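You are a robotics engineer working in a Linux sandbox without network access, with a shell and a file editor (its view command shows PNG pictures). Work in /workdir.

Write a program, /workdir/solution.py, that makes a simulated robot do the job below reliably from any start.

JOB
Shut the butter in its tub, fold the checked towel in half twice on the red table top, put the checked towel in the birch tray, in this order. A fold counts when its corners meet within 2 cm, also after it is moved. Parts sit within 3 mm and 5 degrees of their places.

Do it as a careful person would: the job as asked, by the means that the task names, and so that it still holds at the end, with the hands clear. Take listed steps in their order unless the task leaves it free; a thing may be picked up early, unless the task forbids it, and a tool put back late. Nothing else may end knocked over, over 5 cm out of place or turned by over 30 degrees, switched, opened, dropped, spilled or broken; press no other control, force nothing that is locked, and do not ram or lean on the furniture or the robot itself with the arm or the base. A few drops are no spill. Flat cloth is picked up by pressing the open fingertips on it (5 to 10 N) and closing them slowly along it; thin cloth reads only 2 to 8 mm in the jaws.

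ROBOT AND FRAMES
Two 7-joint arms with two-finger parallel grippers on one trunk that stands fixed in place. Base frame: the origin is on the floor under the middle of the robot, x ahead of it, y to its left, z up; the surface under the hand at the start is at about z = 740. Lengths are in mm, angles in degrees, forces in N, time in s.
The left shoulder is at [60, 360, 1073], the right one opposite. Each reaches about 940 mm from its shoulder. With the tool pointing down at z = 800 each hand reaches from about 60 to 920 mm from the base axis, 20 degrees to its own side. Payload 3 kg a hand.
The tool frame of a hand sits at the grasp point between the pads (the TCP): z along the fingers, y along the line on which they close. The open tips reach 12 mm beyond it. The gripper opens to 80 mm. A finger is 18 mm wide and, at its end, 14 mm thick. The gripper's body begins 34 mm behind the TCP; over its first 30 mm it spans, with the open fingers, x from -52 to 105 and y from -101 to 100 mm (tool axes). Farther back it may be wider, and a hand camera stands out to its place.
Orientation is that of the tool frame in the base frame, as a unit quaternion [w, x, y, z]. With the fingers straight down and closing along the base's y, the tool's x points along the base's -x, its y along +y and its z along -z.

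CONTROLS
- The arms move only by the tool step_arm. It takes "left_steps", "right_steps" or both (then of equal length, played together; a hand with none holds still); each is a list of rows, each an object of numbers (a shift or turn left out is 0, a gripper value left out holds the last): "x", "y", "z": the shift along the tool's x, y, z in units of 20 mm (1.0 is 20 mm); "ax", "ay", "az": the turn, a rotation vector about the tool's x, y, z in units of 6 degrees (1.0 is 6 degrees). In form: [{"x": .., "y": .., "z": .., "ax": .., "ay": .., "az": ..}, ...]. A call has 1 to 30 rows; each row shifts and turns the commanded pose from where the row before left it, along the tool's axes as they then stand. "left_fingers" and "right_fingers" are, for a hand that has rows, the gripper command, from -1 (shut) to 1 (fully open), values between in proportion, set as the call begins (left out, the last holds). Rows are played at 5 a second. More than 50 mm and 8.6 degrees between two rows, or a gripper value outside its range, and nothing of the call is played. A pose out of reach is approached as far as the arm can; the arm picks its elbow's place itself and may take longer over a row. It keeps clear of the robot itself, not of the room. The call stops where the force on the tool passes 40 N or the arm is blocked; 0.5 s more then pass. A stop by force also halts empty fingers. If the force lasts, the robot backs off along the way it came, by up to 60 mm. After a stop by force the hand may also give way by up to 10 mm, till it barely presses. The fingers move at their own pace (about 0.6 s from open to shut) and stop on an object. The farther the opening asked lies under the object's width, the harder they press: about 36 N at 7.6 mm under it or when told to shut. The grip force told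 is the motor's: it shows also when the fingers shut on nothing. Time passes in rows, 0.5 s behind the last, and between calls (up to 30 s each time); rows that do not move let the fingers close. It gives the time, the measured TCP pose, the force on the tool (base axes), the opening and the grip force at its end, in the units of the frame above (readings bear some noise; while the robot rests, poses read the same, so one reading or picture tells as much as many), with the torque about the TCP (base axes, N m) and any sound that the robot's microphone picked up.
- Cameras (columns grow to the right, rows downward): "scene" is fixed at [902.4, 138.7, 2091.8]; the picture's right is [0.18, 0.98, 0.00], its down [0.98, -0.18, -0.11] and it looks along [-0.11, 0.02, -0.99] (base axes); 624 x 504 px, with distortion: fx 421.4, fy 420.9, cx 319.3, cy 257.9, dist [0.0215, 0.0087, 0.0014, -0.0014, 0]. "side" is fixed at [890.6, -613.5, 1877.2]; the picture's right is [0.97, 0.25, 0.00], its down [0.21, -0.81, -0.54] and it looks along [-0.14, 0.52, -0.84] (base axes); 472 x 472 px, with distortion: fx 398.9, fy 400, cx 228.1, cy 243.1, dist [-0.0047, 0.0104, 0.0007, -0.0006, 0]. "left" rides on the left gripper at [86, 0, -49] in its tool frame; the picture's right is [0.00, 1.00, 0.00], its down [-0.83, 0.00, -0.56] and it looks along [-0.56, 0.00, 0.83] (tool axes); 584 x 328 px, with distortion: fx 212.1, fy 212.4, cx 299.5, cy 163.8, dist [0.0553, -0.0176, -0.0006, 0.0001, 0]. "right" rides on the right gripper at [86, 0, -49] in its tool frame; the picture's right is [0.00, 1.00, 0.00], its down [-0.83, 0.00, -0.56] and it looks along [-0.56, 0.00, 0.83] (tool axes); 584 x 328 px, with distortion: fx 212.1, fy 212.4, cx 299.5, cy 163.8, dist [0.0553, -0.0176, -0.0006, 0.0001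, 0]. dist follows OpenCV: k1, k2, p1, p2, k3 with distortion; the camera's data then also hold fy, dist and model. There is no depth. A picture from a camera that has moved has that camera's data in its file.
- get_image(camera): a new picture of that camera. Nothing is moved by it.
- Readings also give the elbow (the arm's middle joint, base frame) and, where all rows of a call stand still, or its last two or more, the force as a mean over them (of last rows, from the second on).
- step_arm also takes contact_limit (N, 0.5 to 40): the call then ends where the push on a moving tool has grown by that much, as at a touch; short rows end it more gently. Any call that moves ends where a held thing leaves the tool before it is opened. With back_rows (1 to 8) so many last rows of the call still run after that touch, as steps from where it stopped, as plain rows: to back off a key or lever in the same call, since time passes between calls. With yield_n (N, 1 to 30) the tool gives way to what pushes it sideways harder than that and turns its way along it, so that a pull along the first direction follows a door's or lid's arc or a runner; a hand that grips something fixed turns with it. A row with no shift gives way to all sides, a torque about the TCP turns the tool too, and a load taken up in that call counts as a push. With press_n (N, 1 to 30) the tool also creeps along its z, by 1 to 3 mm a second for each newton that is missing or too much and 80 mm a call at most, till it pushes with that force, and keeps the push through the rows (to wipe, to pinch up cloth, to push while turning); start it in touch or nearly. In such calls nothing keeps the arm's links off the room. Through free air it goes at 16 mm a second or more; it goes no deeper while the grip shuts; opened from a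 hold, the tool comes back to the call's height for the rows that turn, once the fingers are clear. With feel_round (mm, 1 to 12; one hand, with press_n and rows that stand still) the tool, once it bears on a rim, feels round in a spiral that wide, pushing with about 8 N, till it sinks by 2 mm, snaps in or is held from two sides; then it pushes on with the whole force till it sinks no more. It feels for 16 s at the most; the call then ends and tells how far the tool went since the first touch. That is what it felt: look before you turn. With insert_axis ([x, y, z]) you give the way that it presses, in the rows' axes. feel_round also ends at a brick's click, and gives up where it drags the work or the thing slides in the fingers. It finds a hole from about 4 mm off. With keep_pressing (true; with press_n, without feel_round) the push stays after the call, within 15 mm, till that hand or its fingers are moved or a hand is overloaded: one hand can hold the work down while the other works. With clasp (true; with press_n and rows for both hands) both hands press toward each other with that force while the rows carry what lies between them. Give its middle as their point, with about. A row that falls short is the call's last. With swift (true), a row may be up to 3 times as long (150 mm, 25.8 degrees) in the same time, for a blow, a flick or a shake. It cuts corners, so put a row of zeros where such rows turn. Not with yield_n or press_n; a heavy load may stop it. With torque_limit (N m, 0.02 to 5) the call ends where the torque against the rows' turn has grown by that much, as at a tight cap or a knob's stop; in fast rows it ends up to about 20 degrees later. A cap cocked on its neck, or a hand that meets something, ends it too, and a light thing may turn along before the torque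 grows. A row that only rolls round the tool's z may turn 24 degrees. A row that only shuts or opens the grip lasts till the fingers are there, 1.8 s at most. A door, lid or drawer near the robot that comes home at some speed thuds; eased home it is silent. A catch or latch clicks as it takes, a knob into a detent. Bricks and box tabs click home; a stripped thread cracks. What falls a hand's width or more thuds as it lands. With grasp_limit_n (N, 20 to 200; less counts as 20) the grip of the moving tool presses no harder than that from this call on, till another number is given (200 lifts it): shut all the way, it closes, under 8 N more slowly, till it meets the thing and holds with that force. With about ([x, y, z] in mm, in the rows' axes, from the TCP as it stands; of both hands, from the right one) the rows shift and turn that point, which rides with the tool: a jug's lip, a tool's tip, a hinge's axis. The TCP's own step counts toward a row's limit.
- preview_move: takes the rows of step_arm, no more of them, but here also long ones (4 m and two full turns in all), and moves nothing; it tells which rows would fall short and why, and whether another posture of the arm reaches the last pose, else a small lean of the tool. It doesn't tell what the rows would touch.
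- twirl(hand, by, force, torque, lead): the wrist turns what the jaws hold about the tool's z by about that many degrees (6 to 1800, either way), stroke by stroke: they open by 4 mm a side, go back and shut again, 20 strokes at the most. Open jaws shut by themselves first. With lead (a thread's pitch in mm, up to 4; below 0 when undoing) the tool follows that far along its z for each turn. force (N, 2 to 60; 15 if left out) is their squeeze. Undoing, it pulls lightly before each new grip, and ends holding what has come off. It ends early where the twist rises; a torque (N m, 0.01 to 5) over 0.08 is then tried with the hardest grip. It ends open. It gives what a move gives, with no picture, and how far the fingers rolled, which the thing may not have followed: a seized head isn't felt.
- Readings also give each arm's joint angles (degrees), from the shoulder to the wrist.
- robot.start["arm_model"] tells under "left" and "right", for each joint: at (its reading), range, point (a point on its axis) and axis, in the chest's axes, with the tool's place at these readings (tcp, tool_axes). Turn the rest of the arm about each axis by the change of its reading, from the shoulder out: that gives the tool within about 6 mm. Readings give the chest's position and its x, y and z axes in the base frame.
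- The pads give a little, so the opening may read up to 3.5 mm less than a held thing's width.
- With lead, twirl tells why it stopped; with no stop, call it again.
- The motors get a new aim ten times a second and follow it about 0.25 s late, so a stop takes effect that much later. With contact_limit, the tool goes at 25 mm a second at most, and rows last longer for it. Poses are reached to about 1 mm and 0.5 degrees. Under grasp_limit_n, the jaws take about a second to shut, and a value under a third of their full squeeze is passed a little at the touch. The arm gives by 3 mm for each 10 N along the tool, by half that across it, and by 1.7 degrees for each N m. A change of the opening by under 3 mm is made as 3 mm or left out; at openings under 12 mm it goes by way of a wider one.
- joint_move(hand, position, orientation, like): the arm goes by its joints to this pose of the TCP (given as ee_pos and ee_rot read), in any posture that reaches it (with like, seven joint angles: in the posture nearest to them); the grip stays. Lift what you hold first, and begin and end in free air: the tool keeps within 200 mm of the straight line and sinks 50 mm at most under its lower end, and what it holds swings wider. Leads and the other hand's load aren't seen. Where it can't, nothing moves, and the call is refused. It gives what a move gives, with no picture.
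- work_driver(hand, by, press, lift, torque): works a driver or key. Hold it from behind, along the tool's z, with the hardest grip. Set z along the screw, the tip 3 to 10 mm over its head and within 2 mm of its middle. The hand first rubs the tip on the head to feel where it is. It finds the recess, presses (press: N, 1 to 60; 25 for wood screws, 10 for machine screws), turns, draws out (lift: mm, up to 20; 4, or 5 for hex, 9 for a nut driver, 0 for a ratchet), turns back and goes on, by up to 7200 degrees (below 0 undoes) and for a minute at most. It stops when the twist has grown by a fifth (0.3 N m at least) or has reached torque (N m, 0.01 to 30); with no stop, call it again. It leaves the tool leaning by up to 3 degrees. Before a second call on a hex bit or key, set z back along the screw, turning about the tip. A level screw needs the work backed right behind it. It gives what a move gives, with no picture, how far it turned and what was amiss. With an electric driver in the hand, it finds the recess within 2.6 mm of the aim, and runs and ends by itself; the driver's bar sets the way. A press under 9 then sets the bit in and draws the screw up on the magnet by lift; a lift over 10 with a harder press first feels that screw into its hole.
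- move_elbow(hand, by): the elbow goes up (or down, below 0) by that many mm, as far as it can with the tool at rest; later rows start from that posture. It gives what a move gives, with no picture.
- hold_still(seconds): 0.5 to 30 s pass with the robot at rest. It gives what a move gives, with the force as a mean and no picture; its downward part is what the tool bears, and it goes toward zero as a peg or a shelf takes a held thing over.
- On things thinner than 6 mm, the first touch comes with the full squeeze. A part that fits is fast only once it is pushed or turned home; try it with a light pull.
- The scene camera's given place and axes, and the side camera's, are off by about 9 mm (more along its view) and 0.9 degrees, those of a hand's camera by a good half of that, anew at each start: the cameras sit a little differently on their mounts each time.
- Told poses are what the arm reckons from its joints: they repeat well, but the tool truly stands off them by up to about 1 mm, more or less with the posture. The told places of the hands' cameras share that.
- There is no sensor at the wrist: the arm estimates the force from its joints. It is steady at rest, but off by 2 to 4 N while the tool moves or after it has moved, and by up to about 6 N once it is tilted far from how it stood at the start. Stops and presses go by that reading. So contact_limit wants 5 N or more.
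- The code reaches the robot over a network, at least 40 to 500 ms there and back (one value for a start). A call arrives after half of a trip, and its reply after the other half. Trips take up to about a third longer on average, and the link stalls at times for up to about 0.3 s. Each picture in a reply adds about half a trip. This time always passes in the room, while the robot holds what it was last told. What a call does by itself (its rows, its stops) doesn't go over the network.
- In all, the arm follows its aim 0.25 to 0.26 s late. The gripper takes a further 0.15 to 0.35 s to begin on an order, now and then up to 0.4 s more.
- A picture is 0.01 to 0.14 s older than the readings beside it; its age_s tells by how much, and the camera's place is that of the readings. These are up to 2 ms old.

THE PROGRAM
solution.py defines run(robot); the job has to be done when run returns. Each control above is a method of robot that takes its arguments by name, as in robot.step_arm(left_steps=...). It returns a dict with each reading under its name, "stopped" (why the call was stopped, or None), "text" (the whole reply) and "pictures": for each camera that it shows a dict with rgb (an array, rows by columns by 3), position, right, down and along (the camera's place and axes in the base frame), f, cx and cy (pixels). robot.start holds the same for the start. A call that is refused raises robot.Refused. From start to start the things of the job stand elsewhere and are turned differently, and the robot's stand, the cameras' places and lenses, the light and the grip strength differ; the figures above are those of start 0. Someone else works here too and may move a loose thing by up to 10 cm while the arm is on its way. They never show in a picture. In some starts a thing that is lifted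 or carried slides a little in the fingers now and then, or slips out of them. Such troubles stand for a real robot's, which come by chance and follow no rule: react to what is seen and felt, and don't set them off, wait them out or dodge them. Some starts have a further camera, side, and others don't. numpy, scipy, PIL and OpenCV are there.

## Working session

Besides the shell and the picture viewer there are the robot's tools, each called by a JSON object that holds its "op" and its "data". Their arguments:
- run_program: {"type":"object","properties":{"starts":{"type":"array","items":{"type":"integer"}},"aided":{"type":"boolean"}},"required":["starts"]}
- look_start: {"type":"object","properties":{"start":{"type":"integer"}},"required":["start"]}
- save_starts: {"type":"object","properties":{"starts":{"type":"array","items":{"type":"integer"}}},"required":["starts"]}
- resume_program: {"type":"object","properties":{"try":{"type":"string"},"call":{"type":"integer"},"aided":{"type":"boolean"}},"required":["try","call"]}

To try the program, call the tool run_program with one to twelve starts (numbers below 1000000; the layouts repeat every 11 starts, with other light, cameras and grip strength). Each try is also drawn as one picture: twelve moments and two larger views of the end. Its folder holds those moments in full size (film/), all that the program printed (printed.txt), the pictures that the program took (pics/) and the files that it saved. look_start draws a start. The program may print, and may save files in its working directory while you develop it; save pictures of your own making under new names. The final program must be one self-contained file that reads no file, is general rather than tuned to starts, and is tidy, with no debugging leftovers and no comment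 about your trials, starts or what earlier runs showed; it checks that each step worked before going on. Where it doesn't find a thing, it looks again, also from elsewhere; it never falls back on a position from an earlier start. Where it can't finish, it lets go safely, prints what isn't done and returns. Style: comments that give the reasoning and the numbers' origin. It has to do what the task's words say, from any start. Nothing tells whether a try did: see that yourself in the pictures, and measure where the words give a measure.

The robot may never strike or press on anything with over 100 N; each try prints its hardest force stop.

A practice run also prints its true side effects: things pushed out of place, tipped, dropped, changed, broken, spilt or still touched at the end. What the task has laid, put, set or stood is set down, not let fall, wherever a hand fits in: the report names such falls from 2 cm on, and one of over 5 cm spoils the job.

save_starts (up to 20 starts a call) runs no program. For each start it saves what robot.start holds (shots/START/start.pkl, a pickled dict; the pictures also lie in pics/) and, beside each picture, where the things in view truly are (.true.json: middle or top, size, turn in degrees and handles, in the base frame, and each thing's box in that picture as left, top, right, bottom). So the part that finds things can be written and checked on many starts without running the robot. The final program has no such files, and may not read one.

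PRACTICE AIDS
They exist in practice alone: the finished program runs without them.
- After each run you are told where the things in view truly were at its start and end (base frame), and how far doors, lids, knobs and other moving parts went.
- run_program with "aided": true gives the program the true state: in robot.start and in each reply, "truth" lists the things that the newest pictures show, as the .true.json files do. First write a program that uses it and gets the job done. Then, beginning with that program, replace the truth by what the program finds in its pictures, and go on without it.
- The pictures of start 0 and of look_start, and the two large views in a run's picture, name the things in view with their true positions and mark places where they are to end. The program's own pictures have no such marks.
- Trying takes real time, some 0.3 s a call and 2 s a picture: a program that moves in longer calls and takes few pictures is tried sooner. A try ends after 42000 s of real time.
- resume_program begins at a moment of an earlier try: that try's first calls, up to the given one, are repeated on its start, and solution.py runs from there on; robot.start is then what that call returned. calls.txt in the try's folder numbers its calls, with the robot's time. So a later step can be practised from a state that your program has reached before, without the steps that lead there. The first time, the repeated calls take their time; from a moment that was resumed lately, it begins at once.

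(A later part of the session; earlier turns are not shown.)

```bash
cd /workdir; ls; ls dev; ls runs | tail -40; cat dev/lib0.py
```

```text
dev
pics
runs
shots
solution.py
start0
crop.py
e1.py
e10.py
e11.py
e12.py
e13.py
e14.py
e2.py
e3.py
e4.py
e5.py
e6.py
e7.py
e8.py
e9.py
h10.py
h12.py
lib0.py
m.png
mont.py
sc0.png
sc12.png
sc16.png
sc4.png
sc8.png
010_start9
011_start10
012_start5
013_start10
014_start0
014_start1
014_start10
014_start11
014_start2
014_start3
014_start4
014_start5
014_start6
014_start7
014_start8
014_start9
015_start12
015_start20
015_start21
015_start22
015_start24
015_start25
015_start26
015_start27
015_start28
015_start29
015_start30
015_start34
016_start12
016_start21
016_start22
016_start24
016_start25
016_start27
016_start28
016_start30
016_start34
016_start35
016_start36
016_start37
import time, pickle, builtins
_lf=open('log.txt','w')
def print(*a): builtins.print(*a,file=_lf,flush=True)
import numpy as np, cv2
from scipy.spatial.transform import Rotation as Rot

def down(yaw=0., lean=0., roll=0.):
    base = np.diag([-1., 1., -1.])
    return Rot.from_euler('z', yaw, degrees=True).as_matrix() @ Rot.from_euler('y', -lean, degrees=True).as_matrix() @ Rot.from_euler('x', roll, degrees=True).as_matrix() @ base

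class Rig:
    def __init__(s, robot):
        s.robot = robot; s.last = robot.start; s.n = 0; s.log=[]
    def pose(s, h):
        q = s.last[h + '_ee_rot']
        return np.array(s.last[h + '_ee_pos'], float), Rot.from_quat([q[1], q[2], q[3], q[0]]).as_matrix()
    def call(s, name, **kw):
        t=time.time()
        r = getattr(s.robot, name)(**kw)
        s.dt=time.time()-t
        if 'left_ee_pos' in r: s.last = r
        return r
    def rows(s, h, poses):
        p, R = s.pose(h); out = []
        for q, S in poses:
            d = R.T @ (q - p) / 20; w = np.degrees(Rot.from_matrix(R.T @ S).as_rotvec()) / 6
            out.append(dict(zip(('x', 'y', 'z', 'ax', 'ay', 'az'), map(float, [*d, *w]))))
            p, R = q, S
        return out
    def go(s, step=40., turn=8., fingers=None, hold=0, **kw):
        ways = {h: kw.pop(h) for h in ('left', 'right') if h in kw}
        ways = {h: (w if isinstance(w, list) else [w]) for h, w in ways.items()}
        cur = {h: s.pose(h) for h in ways}; paths = {h: [] for h in ways}
        for k in range(len(next(iter(ways.values())))):
            n = 1; tg={}
            for h in ways:
                w = ways[h][k]
                q, S = w if isinstance(w, tuple) else (w, cur[h][1])
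                tg[h] = (np.array(q, float), S)
                n = max(n, int(np.ceil(np.linalg.norm(tg[h][0] - cur[h][0]) / step)), int(np.ceil(np.degrees(Rot.from_matrix(cur[h][1].T @ S).magnitude()) / turn)))
            for h in ways:
                (p, R), (q, S) = cur[h], tg[h]; w = Rot.from_matrix(R.T @ S).as_rotvec()
                paths[h] += [(p + (q - p) * i / n, R @ Rot.from_rotvec(w * i / n).as_matrix()) for i in range(1, n + 1)]
                cur[h] = tg[h]
        for h in ways: paths[h] += [paths[h][-1]]*hold
        rows = {h: s.rows(h, paths[h]) for h in ways}
        N = len(next(iter(rows.values())))
        for i in range(0, N, 30):
            a = {h + '_steps': rows[h][i:i + 30] for h in ways}
            if fingers is not None: a.update({h + '_fingers': fingers / 40 - 1 for h in ways})
            r = s.call('step_arm', **a, **kw)
            if r['stopped']: print('STOP', r['stopped']); break
        for h in ways:
            p,R=s.pose(h)
            print(f"t={r['time_s']:.1f} dt={s.dt:.1f} {h} at {p} err {np.round(p-cur[h][0],1)} {np.degrees(Rot.from_matrix(R.T@cur[h][1]).magnitude()):.1f} F {r[h+'_ft_force']} w {r[h+'_grip_width']} g {r[h+'_gripper_force']} ")
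        return r
    def grip(s, hands, w, n=3, **kw):
        a={}
        for h in hands: a[h+'_steps']=[{}]*n; a[h+'_fingers']=w/40-1
        r=s.call('step_arm', **a, **kw)
        for h in hands: print(f"t={r['time_s']:.1f} dt={s.dt:.1f} grip {h} {w} -> {r[h+'_grip_width']} g {r[h+'_gripper_force']} at {r[h+'_ee_pos']} F {r[h+'_ft_force']} {r['stopped']}")
        return r
    def snap(s, cam, tag=''):
        r = s.call('get_image', camera=cam)
        d={k:v for k,v in r.items()}
        d['reading']={k:v for k,v in s.last.items() if k not in('pictures','truth','arm_model')}
        pickle.dump(d, open(f'snap{s.n:03d}_{cam}{tag}.pkl', 'wb')); s.n += 1
        return r
def thing(r, name, key='centre'):
    for t in r.get('truth') or []:
        if t['name']==name and key in t: return t
def tw(g, tag=''):
    t=thing(g.last,'checked towel')
    if t: c=np.array(t['own_corners']).astype(int); D=lambda i,j:int(np.linalg.norm(c[i]-c[j])); print('TOWEL',tag,c.tolist(),'top',t['top_z'],'open',t['lies_open'],'d01,d32',D(0,1),D(3,2),'d03,d12',D(0,3),D(1,2), {k:v for k,v in t.items() if k not in('own_corners','top_z','lies_open','name','corners','box','centre')})
    return t
def pinch(g,hands,w,press=7,**kw):
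    g.grip(hands,w,n=6,press_n=press)
    g.grip(hands,0,n=8,press_n=press,**kw)

def startno(robot):
    return {902.4: 0, 939.1: 1, 844.3: 2, 735.4: 3, 843.7: 4, 752.0: 5, 705.1: 6, 736.9: 7, 569.7: 8, 864.7: 9, 858.7: 10, 886.4: 11, 643.2: 12, 444.6: 13, 650.9: 14, 714.0: 15, 863.7: 16, 799.6: 17, 801.4: 18, 613.8: 19}.get(round(float(robot.start['pictures']['scene']['position'][0]),1))
Z=np.array([0,0,1.]);X=np.array([1.,0,0]);Y=np.array([0,1.,0]);B=['left','right']
def ori(a,s): return down(0,a)@Rot.from_euler('z',90*s,degrees=True).as_matrix()
def tip(p,R): return (np.array(p,float)-12*R[:,2],R)
def jl(g): print('J',g.last['left_joint angles'],g.last['right_joint angles'],g.last['left_elbow'])
def rz(a): return Rot.from_euler('z',a,degrees=True).as_matrix()
def slide(g,h,p0,yaw0,p1,yaw1,w=80,press=4,z=762):
    p0=np.array([*p0[:2],0.]);p1=np.array([*p1[:2],0.])
    g.go(**{h:[(p0+Z*850,down(yaw0)),p0+Z*z]},fingers=w)
    g.grip([h],w,n=4,press_n=press)
    zz=g.pose(h)[0][2]
    g.go(**{h:(p1+Z*zz,down(yaw1))},step=15,turn=6,press_n=press)
    tw(g,'slid')
    g.go(**{h:p1+Z*880})
    return tw(g,'up')
def ori2(a,s,roll): return down(0,a,-roll*s)@rz(90*s)
```

```bash
cd /workdir; cat dev/h10.py; echo ------------; cat dev/e12.py
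```

```text
EDGE=515.;TZ=740.
def unit(v): return v/np.linalg.norm(v)
def ang(v): return np.degrees(np.arctan2(v[1],v[0]))
def perp(v): return np.array([-v[1],v[0]])
def P3(p,z): return np.array([p[0],p[1],z])
def oc(g): return np.array(thing(g.last,'checked towel')['own_corners'])[:,:2]
def rect(g):
    q=np.array(thing(g.last,'checked towel')['corners'])[:,:2]; ce=q.mean(0)
    e1=(q[1]-q[0]+q[2]-q[3])/2; e2=(q[2]-q[1]+q[3]-q[0])/2
    if np.linalg.norm(e1)<np.linalg.norm(e2): e1,e2=e2,e1
    o=oc(g).mean(0)-ce
    e1=e1*np.sign(e1@o); e2=e2*np.sign(e2@o)
    print('rect',ce.round(),'B dir',ang(e1).round(1),'D dir',ang(e2).round(1),np.linalg.norm(e1).round(),np.linalg.norm(e2).round())
    return ce,e1,e2
def push(g,h,p0,y0,p1,y1,press=8):
    g.go(**{h:[(P3(p0,840),down(y0)),P3(p0,762)]},fingers=80)
    g.grip([h],80,n=4,press_n=press)
    zz=g.pose(h)[0][2]
    g.go(**{h:(P3(p1,zz),down(y1))},step=18,turn=7,press_n=press)
    g.go(**{h:P3(p1,830)})
    tw(g,'slid')
def wrap(a): return (a+180)%360-180
------------
EDGE=515.;TZ=740.
def unit(v): return v/np.linalg.norm(v)
def ang(v): return np.degrees(np.arctan2(v[1],v[0]))
def perp(v): return np.array([-v[1],v[0]])
def P3(p,z): return np.array([p[0],p[1],z])
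def oc(g): return np.array(thing(g.last,'checked towel')['own_corners'])[:,:2]
def rect(g):
    q=np.array(thing(g.last,'checked towel')['corners'])[:,:2]; ce=q.mean(0)
    e1=(q[1]-q[0]+q[2]-q[3])/2; e2=(q[2]-q[1]+q[3]-q[0])/2
    if np.linalg.norm(e1)<np.linalg.norm(e2): e1,e2=e2,e1
    o=oc(g).mean(0)-ce
    e1=e1*np.sign(e1@o); e2=e2*np.sign(e2@o)
    print('rect',ce.round(),'B dir',ang(e1).round(1),'D dir',ang(e2).round(1),np.linalg.norm(e1).round(),np.linalg.norm(e2).round())
    return ce,e1,e2
def push(g,h,p0,y0,p1,y1,press=8):
    g.go(**{h:[(P3(p0,840),down(y0)),P3(p0,762)]},fingers=80)
    g.grip([h],80,n=4,press_n=press)
    zz=g.pose(h)[0][2]
    g.go(**{h:(P3(p1,zz),down(y1))},step=18,turn=7,press_n=press)
    g.go(**{h:P3(p1,830)})
    tw(g,'slid')
def wrap(a): return (a+180)%360-180
def fold(g,L,ym,yy,roll,far0,far_t,zt,ends,V):
    A=70
    def both(pts,ym,phi=0.):
        o={}
        for h,s in (('left',1),('right',-1)):
            o[h]=[]
            for x,z,a,f in pts:
                Rz=rz(phi*f); yc=ym[0]+(ym[1]-ym[0])*f
                o[h].append(tip(np.array([x,yc,z])+Rz@np.array([0,s*yy,0]),Rz@ori2(a,s,roll)))
        return o
    wide=max(yy,170)
    g.go(left=tip([465,ym+wide,820],ori2(A,1,roll)),right=tip([465,ym-wide,820],ori2(A,-1,roll)),fingers=76)
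    Y=(ym,ym); xg=EDGE-8
    g.go(**both([(460,790,A,0),(460,zt,A,0)],Y))
    g.go(**both([(xg,zt,A,0)],Y),step=20)
    g.grip(B,0,n=3);tw(g,'gripped')
    depth=L-(far0-xg); S=L-depth; print('depth',depth)
    xc=far_t-L/2; H=L/2-depth
    hz=0.62*H; a=100.
    ex=np.sqrt(hz**2+2*a*hz)-a*np.arccosh(1+hz/a)
    xd=far_t-S+ex
    g.go(**both([(xg-15,zt+18,A-5,0),(xd,TZ+hz,45,0),((xd+xc)/2,TZ+0.9*H,20,0),(xc,TZ+H,0,0)],Y),step=25);tw(g,'apex')
    fl,fr=ends(g); mid=(fl+fr)/2; phi=ang(fl-fr)-90; print('far',fl,fr,phi)
    Y=(ym,mid[1]-np.radians(phi)*depth); far=mid[0]; hl=zt-TZ+V['h']; E=V['E']
    x1=far+5-depth-hl
    g.go(**both([(xc+(x1-xc)*.5,TZ+(H+hl)/2,E,.8),(min(x1,far-depth-V['corr']-6),TZ+hl+3,E,1),(far-depth-V['corr'],TZ+hl,E,1)],Y,phi),step=18)
    tw(g,'laid')
    g.grip(B,70,n=3)
    g.go(**both([(far-depth+5,TZ+45,E,1),(far-depth-10,TZ+130,0,1)],Y,phi),step=25)
    tw(g,'folded')

def push2(g,h,p0,y0,p1,y1,press=8):
    g.go(**{h:[(P3(p0,840),down(y0)),P3(p0,762)]},fingers=80)
    g.grip([h],80,n=4,press_n=press)
    zz=g.pose(h)[0][2]; n=int(abs(y1-y0)//60)+1
    g.go(**{h:[(P3(p0+(p1-p0)*k/n,zz),down(y0+(y1-y0)*k/n)) for k in range(1,n+1)]},step=18,turn=7.6,press_n=press)
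    g.go(**{h:P3(p1,830)})
    tw(g,'slid')
def rot2(a): return rz(a)[:2,:2]
def carry(g,tray,V):
    psi=V['psi']
    def frame():
        ce,eb,ed=rect(g); K=ce+eb/2+ed/2; lb,ld=np.linalg.norm(eb),np.linalg.norm(ed); ub,ud=eb/lb,ed/ld
        a=V['a'] if V['a']>0 else lb+V['a']; b=V['b'] if V['b']>0 else ld+V['b']
        G=K-a*ub-b*ud; d=-np.cos(np.radians(psi))*ub-np.sin(np.radians(psi))*ud
        S=max((ce+i*eb/2+j*ed/2-G)@d for i in(1,-1) for j in(1,-1))
        return ce,G,d,S
    for k in range(3):
        ce,G,d,S=frame(); da=wrap(-ang(d))
        if k==0 and abs(da)>150: da%=360
        off=rot2(da)@(ce-G)
        if abs(da)>20: p1=np.array([670.,-20.])
        else:
            p1=np.array([507+off[0],ce[1]])
            if abs(da)<3 and abs(ce[0]-p1[0])<4: break
        y1=-45+da/2 if abs(da)>20 else (-90 if psi%180<45 else 0)
        push2(g,'left',ce,y1-da,p1,y1)
    g.go(left=([560,230,900],down(-70)))
    ce,G,d,S=frame(); off=rot2(-ang(d))@(ce-G); A=70; ym=G[1]
    def one(pts): return dict(right=[tip([x,ym,z],ori(a,-1)) for x,z,a in pts])
    g.go(**one([(460,800,A),(460,745,A)]),fingers=76)
    g.go(**one([(507,745,A)]),step=20)
    g.snap('right')
    g.grip(['right'],0,n=3);tw(g,'gripped')
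    g.go(**one([(507,770,55),(525,830,25),(507+S-90,TZ+S-50,8),(507+S-50,TZ+S+45,8)]),step=20);tw(g,'lifted')
    g.snap('right')
    tc=np.array(tray['top'][:2]); ta=tray['yaw']+90; th=ta+(psi if psi<=90 else psi-180); tu=rot2(ta)[:,0]; d=rot2(th)[:,0]
    Gf=tc-(tu*12 if th-ta<60 else 0)-rot2(th)@off
    def one(pts): return dict(right=[tip(P3(Gf+d*s,745+z),rz(th)@ori(a,-1)) for s,z,a in pts])
    d0=V['drag']; x0=(Gf+d*(S+d0))[0]; a0=float(np.clip((x0-840)/3.2,8,30)) if th-ta<60 else 0; h,a1=V['rel']; print('x0',x0,a0,S)
    g.go(left=([560,-20,930],down(-70)))
    g.go(**one([(S+d0,S+45,a0)]),step=30,turn=6);tw(g,'over')
    g.go(**one([(S+d0,S+6,a0),(S+d0*.7-40,S-12,a0)]),step=12);tw(g,'touch')
    g.snap('left')
    g.go(**one([(90-38+d0*.15,90,a1),(0.3*h+4,h+8,a1),(0.3*h,h,a1)]),step=16);tw(g,'laid')
    g.snap('right');g.snap('left')
    g.grip(['right'],50,n=3);tw(g,'opened')
    g.go(**one([(0.3*h-22,h+35,a1),(0,150,0)]),step=20);tw(g,'end');rect(g);print(tc,ta)
    g.snap('right')

def run(robot):
    g=Rig(robot); n=startno(robot)
    T=[(35,32,24,(25,20),20),(35,32,24,(45,35),20),(0,21,28,(25,20),20),(0,21,28,(45,35),20),(0,21,45,(25,20),20),(0,21,45,(45,35),20),
       (0,21,79,(45,35),20),(0,21,45,(45,35),40),(20,27,30,(35,25),20),(180,-24,79,(35,25),40),(270,100,-24,(35,25),90),(90,35,21,(35,25),90)][n]
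    V=dict(zip(('psi','a','b','rel','drag'),T),h=12,E=-8,corr=3)
    print('VARIANT',V)
    tray=thing(robot.start,'birch tray','top')
    c=oc(g); OV=32
    n=unit(c[3]-c[0]); u=-perp(n); m=(c[0]+c[3])/2; m1=np.array([EDGE-OV,m[1]])
    L,R=m+u*50+n*150,m+u*50-n*150
    g.go(left=[(P3(L,850),ori(0,1)),P3(L,762)], right=[(P3(R,850),ori(0,-1)),P3(R,762)],fingers=10)
    g.grip(B,10,n=4,press_n=8); z=g.pose('left')[0][2]
    L,R=m1+[50,150],m1+[50,-150]
    g.go(left=P3(L,z), right=P3(R,z),step=18,press_n=8)
    g.go(left=P3(L,800), right=P3(R,800)); tw(g,'drawn')
    c=oc(g)
    fold(g,315,(c[0,1]+c[3,1])/2,197,0,c[1:3,0].mean(),750,742,lambda g:(oc(g)[2],oc(g)[1]),V)
    g.go(left=([560,300,930],down(-90)))
    for k in range(3):
        c=oc(g); a=c[:2].mean(0); b=c[2:].mean(0); u=unit(a-b); p0=(a+b)/2-perp(u)*78
        p1=np.array([EDGE-OV+227.5,0])
        if abs(ang(u))<2 and abs(p0[0]-p1[0])<4: break
        push(g,'right',p0,90+ang(u),p1,90)
    g.go(right=([520,-170,900],down(90)),left=([520,170,900],down(-90)))
    c=oc(g); b=c[2:].mean(0)
    def ends(g):
        c=oc(g); return c[:2].mean(0), c[:2].mean(0)-158*perp(unit(c[:2].mean(0)-np.array([560,b[1]])))
    fold(g,455,b[1]-78,55,12,c[:2,0].mean(),785,743,ends,V)
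    g.snap('right')
    g.go(right=([600,-330,900],down(90)))
    carry(g,tray,V)
```

```bash
cd /workdir; cat dev/e13.py; echo ------------; cat dev/e14.py
```

```text
EDGE=515.;TZ=740.
def unit(v): return v/np.linalg.norm(v)
def ang(v): return np.degrees(np.arctan2(v[1],v[0]))
def perp(v): return np.array([-v[1],v[0]])
def P3(p,z): return np.array([p[0],p[1],z])
def oc(g): return np.array(thing(g.last,'checked towel')['own_corners'])[:,:2]
def rect(g):
    q=np.array(thing(g.last,'checked towel')['corners'])[:,:2]; ce=q.mean(0)
    e1=(q[1]-q[0]+q[2]-q[3])/2; e2=(q[2]-q[1]+q[3]-q[0])/2
    if np.linalg.norm(e1)<np.linalg.norm(e2): e1,e2=e2,e1
    o=oc(g).mean(0)-ce
    e1=e1*np.sign(e1@o); e2=e2*np.sign(e2@o)
    print('rect',ce.round(),'B dir',ang(e1).round(1),'D dir',ang(e2).round(1),np.linalg.norm(e1).round(),np.linalg.norm(e2).round())
    return ce,e1,e2
def push(g,h,p0,y0,p1,y1,press=8):
    g.go(**{h:[(P3(p0,840),down(y0)),P3(p0,762)]},fingers=80)
    g.grip([h],80,n=4,press_n=press)
    zz=g.pose(h)[0][2]
    g.go(**{h:(P3(p1,zz),down(y1))},step=18,turn=7,press_n=press)
    g.go(**{h:P3(p1,830)})
    tw(g,'slid')
def wrap(a): return (a+180)%360-180
def st(g,tag):
    o=[]
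    for n in ('fluted butter pat','butter tub lid','butter tub'):
        t=thing(g.last,n)
        if t: o.append((n[-3:],t['centre'],t['tilt'],{k:v for k,v in t.items() if k not in('name','centre','size','yaw','tilt','foot_top_z','box')}))
    print('ST',tag,o)
def loc(g,n):
    return np.array(thing(g.last,n)['centre'])
def run(robot):
    g=Rig(robot); k=int(robot.start['pictures']['scene']['position'][0]*10)%6
    V=dict(dz=[10,14,18][k%3],op=[4,8][k//3]); print('VARIANT',V)
    pickle.dump(dict(robot.start),open('start.pkl','wb'))
    g.go(left=([640,190,1030],down(0,-8)),right=([640,-210,1030],down(0,-8)),hold=1)
    g.snap('left','_c');g.snap('right','_c');g.snap('scene')
    for yaw,lean,p in ((0,0,(700,160,900)),(-85,-10,(720,150,900)),(-170,0,(700,160,900)),(-60,12,(660,200,930))):
        g.go(left=([p[0],p[1],p[2]],down(yaw,lean)),right=([p[0],-p[1],p[2]],down(-yaw,lean)),hold=1)
        g.snap('left','_c');g.snap('right','_c')
    g.go(left=([640,300,980],down(0,0)),right=([560,-330,980],down(0,0)))
    g.snap('left','_o');g.snap('right','_o')
    b=loc(g,'fluted butter pat');t=loc(g,'butter tub');l=loc(g,'butter tub lid')
    lean=max(0,(np.hypot(t[0]-60,t[1]-360)-780)/3.6); R=down(0,lean); print('lean',lean)
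    def T(p,z): return tip(P3(p,z),R)
    g.go(left=T(b,870),fingers=70,hold=1);g.snap('left','_b');st(g,'above')
    b=loc(g,'fluted butter pat');z=784-V['dz']
    g.go(left=T(b,800));g.go(left=T(b,z),contact_limit=8)
    g.grip(['left'],0,n=6,grasp_limit_n=20);st(g,'gripped');w=g.last['left_grip_width']
    g.go(left=T(b,860),hold=1);st(g,'lifted');g.snap('left','_hb')
    g.go(left=T(t,900),hold=1);g.snap('left','_t');t=loc(g,'butter tub')
    g.go(left=T(t,835),hold=1);g.snap('left','_t');st(g,'over')
    g.go(left=T(t,z-6),contact_limit=6);st(g,'down');g.snap('left','_in')
    g.grip(['left'],w+V['op'],n=4);st(g,'opened')
    g.go(left=T(t,830),step=15);st(g,'out')
    g.go(left=T(t+[30,0,0],900),fingers=60,hold=1);g.snap('left','_bt')
    l=loc(g,'butter tub lid')
    g.go(left=T(l,870),hold=1);g.snap('left','_l');l=loc(g,'butter tub lid')
    g.go(left=T(l,795));g.go(left=T(l,763),contact_limit=8)
    g.grip(['left'],0,n=6,grasp_limit_n=200);st(g,'lid gripped')
    g.go(left=T(l,860),hold=1);st(g,'lifted');g.snap('left','_hl')
    t=loc(g,'butter tub')
    g.go(left=T(t,930),hold=1);g.snap('left','_tl');t=loc(g,'butter tub')
    g.go(left=T(t,835),hold=1);st(g,'over')
    g.go(left=T(t,800),contact_limit=6);st(g,'down')
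    r=g.grip(['left'],0,n=6,press_n=15);st(g,'pressed');print(r['text'])
    g.grip(['left'],50,n=3);st(g,'opened')
    g.go(left=T(t,920),hold=1);g.snap('left','_e');st(g,'end')
------------
EDGE=515.;TZ=740.
def unit(v): return v/np.linalg.norm(v)
def ang(v): return np.degrees(np.arctan2(v[1],v[0]))
def perp(v): return np.array([-v[1],v[0]])
def P3(p,z): return np.array([p[0],p[1],z])
def oc(g): return np.array(thing(g.last,'checked towel')['own_corners'])[:,:2]
def rect(g):
    q=np.array(thing(g.last,'checked towel')['corners'])[:,:2]; ce=q.mean(0)
    e1=(q[1]-q[0]+q[2]-q[3])/2; e2=(q[2]-q[1]+q[3]-q[0])/2
    if np.linalg.norm(e1)<np.linalg.norm(e2): e1,e2=e2,e1
    o=oc(g).mean(0)-ce
    e1=e1*np.sign(e1@o); e2=e2*np.sign(e2@o)
    print('rect',ce.round(),'B dir',ang(e1).round(1),'D dir',ang(e2).round(1),np.linalg.norm(e1).round(),np.linalg.norm(e2).round())
    return ce,e1,e2
def push(g,h,p0,y0,p1,y1,press=8):
    g.go(**{h:[(P3(p0,840),down(y0)),P3(p0,762)]},fingers=80)
    g.grip([h],80,n=4,press_n=press)
    zz=g.pose(h)[0][2]
    g.go(**{h:(P3(p1,zz),down(y1))},step=18,turn=7,press_n=press)
    g.go(**{h:P3(p1,830)})
    tw(g,'slid')
def wrap(a): return (a+180)%360-180
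def st(g,tag):
    o=[]
    for n in ('fluted butter pat','butter tub lid','butter tub'):
        t=thing(g.last,n)
        if t: o.append((n[-3:],t['centre'],t['tilt']))
    print('ST',tag,o)
def loc(g,n):
    return np.array(thing(g.last,n)['centre'])
def run(robot):
    g=Rig(robot); k=int(robot.start['pictures']['scene']['position'][0]*10)%2
    V=dict(dz=14,F=[4,7][k]); print('VARIANT',V)
    g.go(left=([640,300,1000],down(0,0)),right=([560,-330,1000],down(0,0)))
    g.snap('left','_o')
    b=loc(g,'fluted butter pat');t=loc(g,'butter tub');l=loc(g,'butter tub lid')
    lean=max(0,(np.hypot(t[0]-60,t[1]-360)-790)/3.6); R=down(0,lean); print('lean',lean)
    def T(p,z): return tip(P3(p,z),R)
    for tr in range(3):
        b=loc(g,'fluted butter pat')
        g.go(left=T(b,850),fingers=64,hold=1);g.snap('left','_b');st(g,'above')
        b=loc(g,'fluted butter pat');z=b[2]+18-V['dz']
        g.go(left=T(b,z+20));g.go(left=T(b,z),contact_limit=8)
        for w in (43,42,41,40,39,38):
            g.grip(['left'],w+4,n=1,grasp_limit_n=20)
            g.grip(['left'],w,n=1)
            if g.last['left_gripper_force']>=V['F']: break
        st(g,'gripped');w=g.last['left_grip_width']
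        r=g.go(left=T(b,838),hold=1);st(g,'lifted');g.snap('left','_hb')
        if r['stopped']: continue
        r=g.go(left=T(t,838),hold=1);g.snap('left','_t');st(g,'over');t=loc(g,'butter tub')
        if r['stopped']: continue
        g.go(left=T(t,764),contact_limit=6);st(g,'down')
        g.grip(['left'],w+3.5,n=2);st(g,'opened')
        g.go(left=T(t,830),step=15);st(g,'out')
        break
    g.go(left=T(t+[10,0,0],900),fingers=60,hold=1);g.snap('left','_bt')
    for tr in range(4):
        l=loc(g,'butter tub lid')
        g.go(left=T(l,l[2]+100),fingers=56,hold=1);g.snap('left','_l');l=loc(g,'butter tub lid')
        g.go(left=T(l,l[2]+22));g.go(left=T(l,l[2]-12),contact_limit=6)
        g.go(left=g.pose('left')[0]+[0,0,1.5])
        g.grip(['left'],0,n=3,grasp_limit_n=200);st(g,'lid gripped')
        r=g.go(left=T(l,832),hold=1);st(g,'lifted');g.snap('left','_hl')
        if r['stopped']: continue
        t=loc(g,'butter tub')
        r=g.go(left=T(t,832),hold=1);g.snap('left','_tl');t=loc(g,'butter tub');st(g,'over')
        if r['stopped']: continue
        g.go(left=T(t,795),contact_limit=6);st(g,'down')
        r=g.grip(['left'],0,n=5,press_n=12);st(g,'pressed')
        g.grip(['left'],50,n=2);st(g,'opened')
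        break
    g.go(left=T(t,920),hold=1);g.snap('left','_e');st(g,'end')
```

```bash
cd /workdir; cat dev/mont.py; cat dev/crop.py; ls runs/015_start12 runs/015_start12/pics runs/014_start0 runs/016_start27; cat runs/016_start27/log.txt | head -60
```

```text
import sys,cv2,numpy as np
# mont.py out cols scale files...
out,cols,sc=sys.argv[1],int(sys.argv[2]),float(sys.argv[3])
ims=[cv2.imread(f) for f in sys.argv[4:]]
ims=[cv2.resize(i,None,fx=sc,fy=sc,interpolation=cv2.INTER_CUBIC if sc>1 else cv2.INTER_AREA) for i in ims]
for i,f in zip(ims,sys.argv[4:]): cv2.putText(i,f.split('/')[-1][:-4],(4,14),0,0.45,(0,255,0),1)
H=max(i.shape[0] for i in ims);W=max(i.shape[1] for i in ims)
ims=[cv2.copyMakeBorder(i,0,H-i.shape[0],0,W-i.shape[1],0) for i in ims]
while len(ims)%cols: ims.append(np.zeros_like(ims[0]))
cv2.imwrite(out,np.vstack([np.hstack(ims[k:k+cols]) for k in range(0,len(ims),cols)]))
import sys,cv2,numpy as np
# crop.py out cols scale x0 y0 x1 y1 files...
out,cols,sc=sys.argv[1],int(sys.argv[2]),float(sys.argv[3]); x0,y0,x1,y1=map(int,sys.argv[4:8]); fs=sys.argv[8:]
ims=[cv2.resize(cv2.imread(f)[y0:y1,x0:x1],None,fx=sc,fy=sc,interpolation=cv2.INTER_CUBIC if sc>1 else cv2.INTER_AREA) for f in fs]
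for i,f in zip(ims,fs): cv2.putText(i,f.split('/')[1][4:].replace('start','s')+' '+f.split('/')[-1][:-4],(4,14),0,0.45,(0,255,0),1)
while len(ims)%cols: ims.append(np.zeros_like(ims[0]))
cv2.imwrite(out,np.vstack([np.hstack(ims[k:k+cols]) for k in range(0,len(ims),cols)]))
runs/014_start0:
calls.txt
film
film.png
log.txt
pics
printed.txt
snap000_right.pkl
snap001_right.pkl
snap002_right.pkl
snap003_left.pkl
snap004_right.pkl
snap005_left.pkl
snap006_right.pkl
solution.py

runs/015_start12:
calls.txt
film
film.png
log.txt
pics
printed.txt
snap000_left_c.pkl
snap001_right_c.pkl
snap002_scene.pkl
snap003_left_c.pkl
snap004_right_c.pkl
snap005_left_c.pkl
snap006_right_c.pkl
snap007_left_c.pkl
snap008_right_c.pkl
snap009_left_c.pkl
snap010_right_c.pkl
snap011_left_o.pkl
snap012_right_o.pkl
snap013_left_b.pkl
snap014_left_hb.pkl
snap015_left_t.pkl
snap016_left_t.pkl
snap017_left_in.pkl
snap018_left_bt.pkl
snap019_left_l.pkl
snap020_left_hl.pkl
snap021_left_tl.pkl
snap022_left_e.pkl
solution.py
start.pkl

runs/015_start12/pics:
000_left.json
000_left.png
000_right.json
000_right.png
000_scene.json
000_scene.png
000_side.json
000_side.png
002_left.json
002_left.png
003_right.json
003_right.png
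004_scene.json
004_scene.png
006_left.json
006_left.png
007_right.json
007_right.png
010_left.json
010_left.png
011_right.json
011_right.png
013_left.json
013_left.png
014_right.json
014_right.png
017_left.json
017_left.png
018_right.json
018_right.png
020_left.json
020_left.png
021_right.json
021_right.png
023_left.json
023_left.png
030_left.json
030_left.png
032_left.json
032_left.png
035_left.json
035_left.png
037_left.json
037_left.png
042_left.json
042_left.png
045_left.json
045_left.png
051_left.json
051_left.png
053_left.json
053_left.png
061_left.json
061_left.png

runs/016_start27:
calls.txt
film
film.png
log.txt
pics
printed.txt
snap000_left_o.pkl
snap001_left_b.pkl
snap002_left_hb.pkl
snap003_left_b.pkl
snap004_left_hb.pkl
snap005_left_t.pkl
snap006_left_bt.pkl
snap007_left_l.pkl
snap008_left_hl.pkl
snap009_left_tl.pkl
snap010_left_e.pkl
solution.py
VARIANT {'dz': 14, 'F': 4}
t=3.3 dt=6.7 left at [ 639.2  300.3 1000.4] err [-0.8  0.3  0.4] 0.2 F [-1.3, -1.2, 1.0] w 80.0 g 0.0 
t=3.3 dt=6.7 right at [ 560.4 -329.7 1000.6] err [0.4 0.3 0.6] 0.1 F [-0.7, 0.1, 0.6] w 80.0 g 0.1 
lean 0
t=5.9 dt=4.0 left at [591.3 372.8 861.2] err [ 0.3 -0.2 -0.8] 0.0 F [1.0, -1.3, 1.5] w 63.9 g 0.0 
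ST above [('pat', [591.0, 373.0, 766.0], 0), ('lid', [710.0, 330.0, 759.0], 0), ('tub', [843.0, 362.0, 770.0], 0)]
t=7.7 dt=2.8 left at [591.5 372.  802. ] err [ 0.5 -1.   0. ] 0.1 F [-0.8, -0.7, 2.2] w 63.9 g 0.0 
t=9.4 dt=2.9 left at [590.3 373.4 782.2] err [-0.7  0.4  0.2] 0.0 F [0.7, -1.2, 2.6] w 63.9 g 0.0 
t=10.8 dt=2.5 grip left 47 -> 47.1 g 0.1 at [590.3, 373.5, 782.4] F [0.8, -1.1, 2.4] None
t=13.0 dt=4.8 grip left 43 -> 43.1 g 0.0 at [590.2, 373.4, 782.4] F [1.2, -0.8, 2.2] None
t=14.6 dt=4.2 grip left 46 -> 46.2 g 0.1 at [590.2, 373.4, 782.4] F [1.2, -1.0, 2.2] None
t=16.0 dt=3.2 grip left 42 -> 41.2 g 3.4 at [590.3, 373.5, 782.4] F [1.2, -0.9, 2.1] None
t=17.6 dt=4.3 grip left 45 -> 45.3 g 0.0 at [590.2, 373.4, 782.4] F [1.2, -1.0, 2.2] None
t=18.8 dt=4.3 grip left 41 -> 40.6 g 13.5 at [590.2, 373.5, 782.4] F [1.3, -1.0, 2.1] None
ST gripped [('pat', [591.0, 374.0, 766.0], 0), ('lid', [710.0, 330.0, 759.0], 0), ('tub', [843.0, 362.0, 770.0], 0)]
STOP stopped in row 1 (left hand): the held thing left the tool; the commanded pose is now the measured one
t=19.6 dt=2.8 left at [590.4 373.4 791.3] err [ -0.6   0.4 -58.7] 0.4 F [-0.3, 0.1, 0.8] w 41.2 g 0.4 
ST lifted [('pat', [593.0, 374.0, 766.0], 0), ('lid', [710.0, 330.0, 759.0], 0), ('tub', [843.0, 362.0, 770.0], 0)]
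t=21.6 dt=3.3 left at [593.2 374.  861.5] err [ 0.2  0.  -0.5] 0.2 F [0.2, -0.7, 0.6] w 64.5 g 0.0 
ST above [('pat', [596.0, 363.0, 766.0], 0), ('lid', [710.0, 330.0, 759.0], 0), ('tub', [843.0, 362.0, 770.0], 0)]
t=23.6 dt=2.5 left at [596.2 362.7 802. ] err [ 0.2 -0.3  0. ] 0.2 F [-0.5, -2.4, 0.6] w 64.5 g 0.1 
t=25.3 dt=2.6 left at [595.6 363.2 781.7] err [-0.4  0.2 -0.3] 0.1 F [-1.7, -0.2, 1.9] w 64.5 g 0.1 
t=26.7 dt=3.3 grip left 47 -> 47.4 g 0.0 at [595.7, 363.2, 781.8] F [-2.0, 0.1, 1.8] None
t=28.0 dt=2.2 grip left 43 -> 43.4 g 0.0 at [595.7, 363.2, 781.9] F [-1.9, 0.1, 1.8] None
t=29.5 dt=2.5 grip left 46 -> 46.5 g 0.1 at [595.7, 363.2, 781.8] F [-2.0, 0.0, 1.8] None
t=31.0 dt=2.4 grip left 42 -> 42.5 g 0.0 at [595.7, 363.2, 781.8] F [-2.0, 0.2, 1.9] None
t=32.5 dt=4.0 grip left 45 -> 45.3 g 0.0 at [595.7, 363.2, 781.8] F [-2.0, 0.0, 1.9] None
t=34.2 dt=3.7 grip left 41 -> 39.7 g 3.3 at [595.7, 363.2, 781.8] F [-2.0, 0.0, 1.9] None
t=35.6 dt=3.5 grip left 44 -> 43.7 g 0.1 at [595.7, 363.2, 781.8] F [-1.9, 0.1, 1.9] None
t=37.2 dt=3.2 grip left 40 -> 40.6 g 1.5 at [595.7, 363.2, 781.8] F [-2.0, 0.0, 2.0] None
t=38.8 dt=4.0 grip left 43 -> 43.4 g 0.0 at [595.7, 363.2, 781.8] F [-1.9, 0.1, 1.9] None
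t=40.2 dt=2.8 grip left 39 -> 39.7 g 3.0 at [595.7, 363.2, 781.8] F [-1.9, 0.0, 1.9] None
t=41.8 dt=3.3 grip left 42 -> 42.8 g 0.2 at [595.7, 363.2, 781.8] F [-2.0, 0.1, 1.9] None
t=43.0 dt=2.4 grip left 38 -> 39.4 g 5.5 at [595.7, 363.2, 781.8] F [-1.9, -0.1, 2.0] None
ST gripped [('pat', [596.0, 363.0, 766.0], 0), ('lid', [710.0, 330.0, 759.0], 0), ('tub', [843.0, 362.0, 770.0], 0)]
t=44.5 dt=4.4 left at [595.5 363.3 850.5] err [-0.5  0.3  0.5] 0.1 F [-0.2, 1.5, 0.4] w 39.1 g 5.2 
ST lifted [('pat', [596.0, 363.0, 835.0], 0), ('lid', [710.0, 330.0, 759.0], 0), ('tub', [843.0, 362.0, 770.0], 0)]
t=47.5 dt=6.7 left at [843.5 362.1 849.8] err [ 0.5  0.1 -0.2] 0.2 F [-0.6, -0.9, 1.4] w 39.1 g 5.0 
ST over [('pat', [844.0, 362.0, 834.0], 0), ('lid', [710.0, 330.0, 759.0], 0), ('tub', [843.0, 362.0, 770.0], 0)]
STOP stopped in row 2 (left hand): the force on the tool changed by as much as was asked; the commanded pose now lies on the row's line, as far along as the tool got
t=51.8 dt=9.5 left at [842.8 361.4 785.5] err [-0.2 -0.6  9.5] 0.2 F [0.2, 0.1, 2.4] w 39.1 g 5.2 
ST down [('pat', [843.0, 362.0, 770.0], 0), ('lid', [710.0, 330.0, 759.0], 0), ('tub', [843.0, 362.0, 770.0], 0)]
t=53.5 dt=5.2 grip left 42.9 -> 42.8 g 0.1 at [843.8, 362.2, 786.1] F [1.7, -0.4, 4.2] None
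ST opened [('pat', [844.0, 363.0, 770.0], 0), ('lid', [710.0, 330.0, 759.0], 0), ('tub', [843.0, 362.0, 770.0], 0)]
t=55.2 dt=3.6 left at [842.1 362.2 841.9] err [-0.9  0.2 -0.1] 0.3 F [-1.7, 0.1, 0.6] w 43.1 g 0.2 
ST out [('pat', [844.0, 362.0, 770.0], 0), ('lid', [710.0, 330.0, 759.0], 0), ('tub', [843.0, 362.0, 770.0], 0)]
t=56.6 dt=2.6 left at [853.  360.8 911.8] err [ 0.  -1.2 -0.2] 0.4 F [-0.6, -0.8, 2.2] w 60.1 g 0.1 
t=59.2 dt=3.9 left at [710.2 330.2 871.2] err [0.2 0.2 0.2] 0.5 F [0.6, 1.7, 2.2] w 56.1 g 0.0 
t=61.2 dt=2.8 left at [710.2 329.8 792.7] err [ 0.2 -0.2 -0.3] 0.3 F [-1.6, 0.0, 1.6] w 56.1 g 0.1 
STOP stopped in row 1 (left hand): the force on the tool changed by as much as was asked; the commanded pose now lies on the row's line, as far along as the tool got
t=63.5 dt=4.2 left at [710.3 329.5 767.1] err [ 0.3 -0.5  8.1] 0.2 F [0.3, -1.1, 1.4] w 56.1 g 0.2 
t=64.6 dt=2.9 left at [709.7 330.3 768.4] err [-0.6  0.8 -0.2] 0.2 F [0.2, -1.4, -0.1] w 56.1 g 0.1 
t=66.4 dt=3.5 grip left 0 -> 26.7 g 22.0 at [710.0, 330.8, 768.5] F [-0.6, -0.1, 0.5] None
ST lid gripped [('pat', [844.0, 362.0, 770.0], 0), ('lid', [710.0, 331.0, 759.0], 0), ('tub', [843.0, 362.0, 770.0], 0)]
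t=67.9 dt=3.3 left at [710.2 329.4 843.9] err [ 0.2 -0.6 -0.1] 0.2 F [0.6, -1.3, 2.2] w 26.7 g 22.2 
ST lifted [('pat', [844.0, 362.0, 770.0], 0), ('lid', [711.0, 330.0, 834.0], 0), ('tub', [843.0, 362.0, 770.0], 0)]
t=70.3 dt=4.8 left at [842.7 362.2 844.1] err [-0.3  0.2  0.1] 0.5 F [-0.7, -1.6, 2.0] w 26.7 g 22.8 
ST over [('pat', [844.0, 362.0, 770.0], 0), ('lid', [843.0, 363.0, 835.0], 1), ('tub', [843.0, 362.0, 770.0], 0)]
STOP stopped in row 1 (left hand): the force on the tool changed by as much as was asked; the commanded pose now lies on the row's line, as far along as the tool got
t=73.0 dt=6.0 left at [843.4 361.7 821.7] err [ 0.4 -0.3 14.7] 0.3 F [-0.9, -1.1, 3.2] w 26.7 g 21.8 
```

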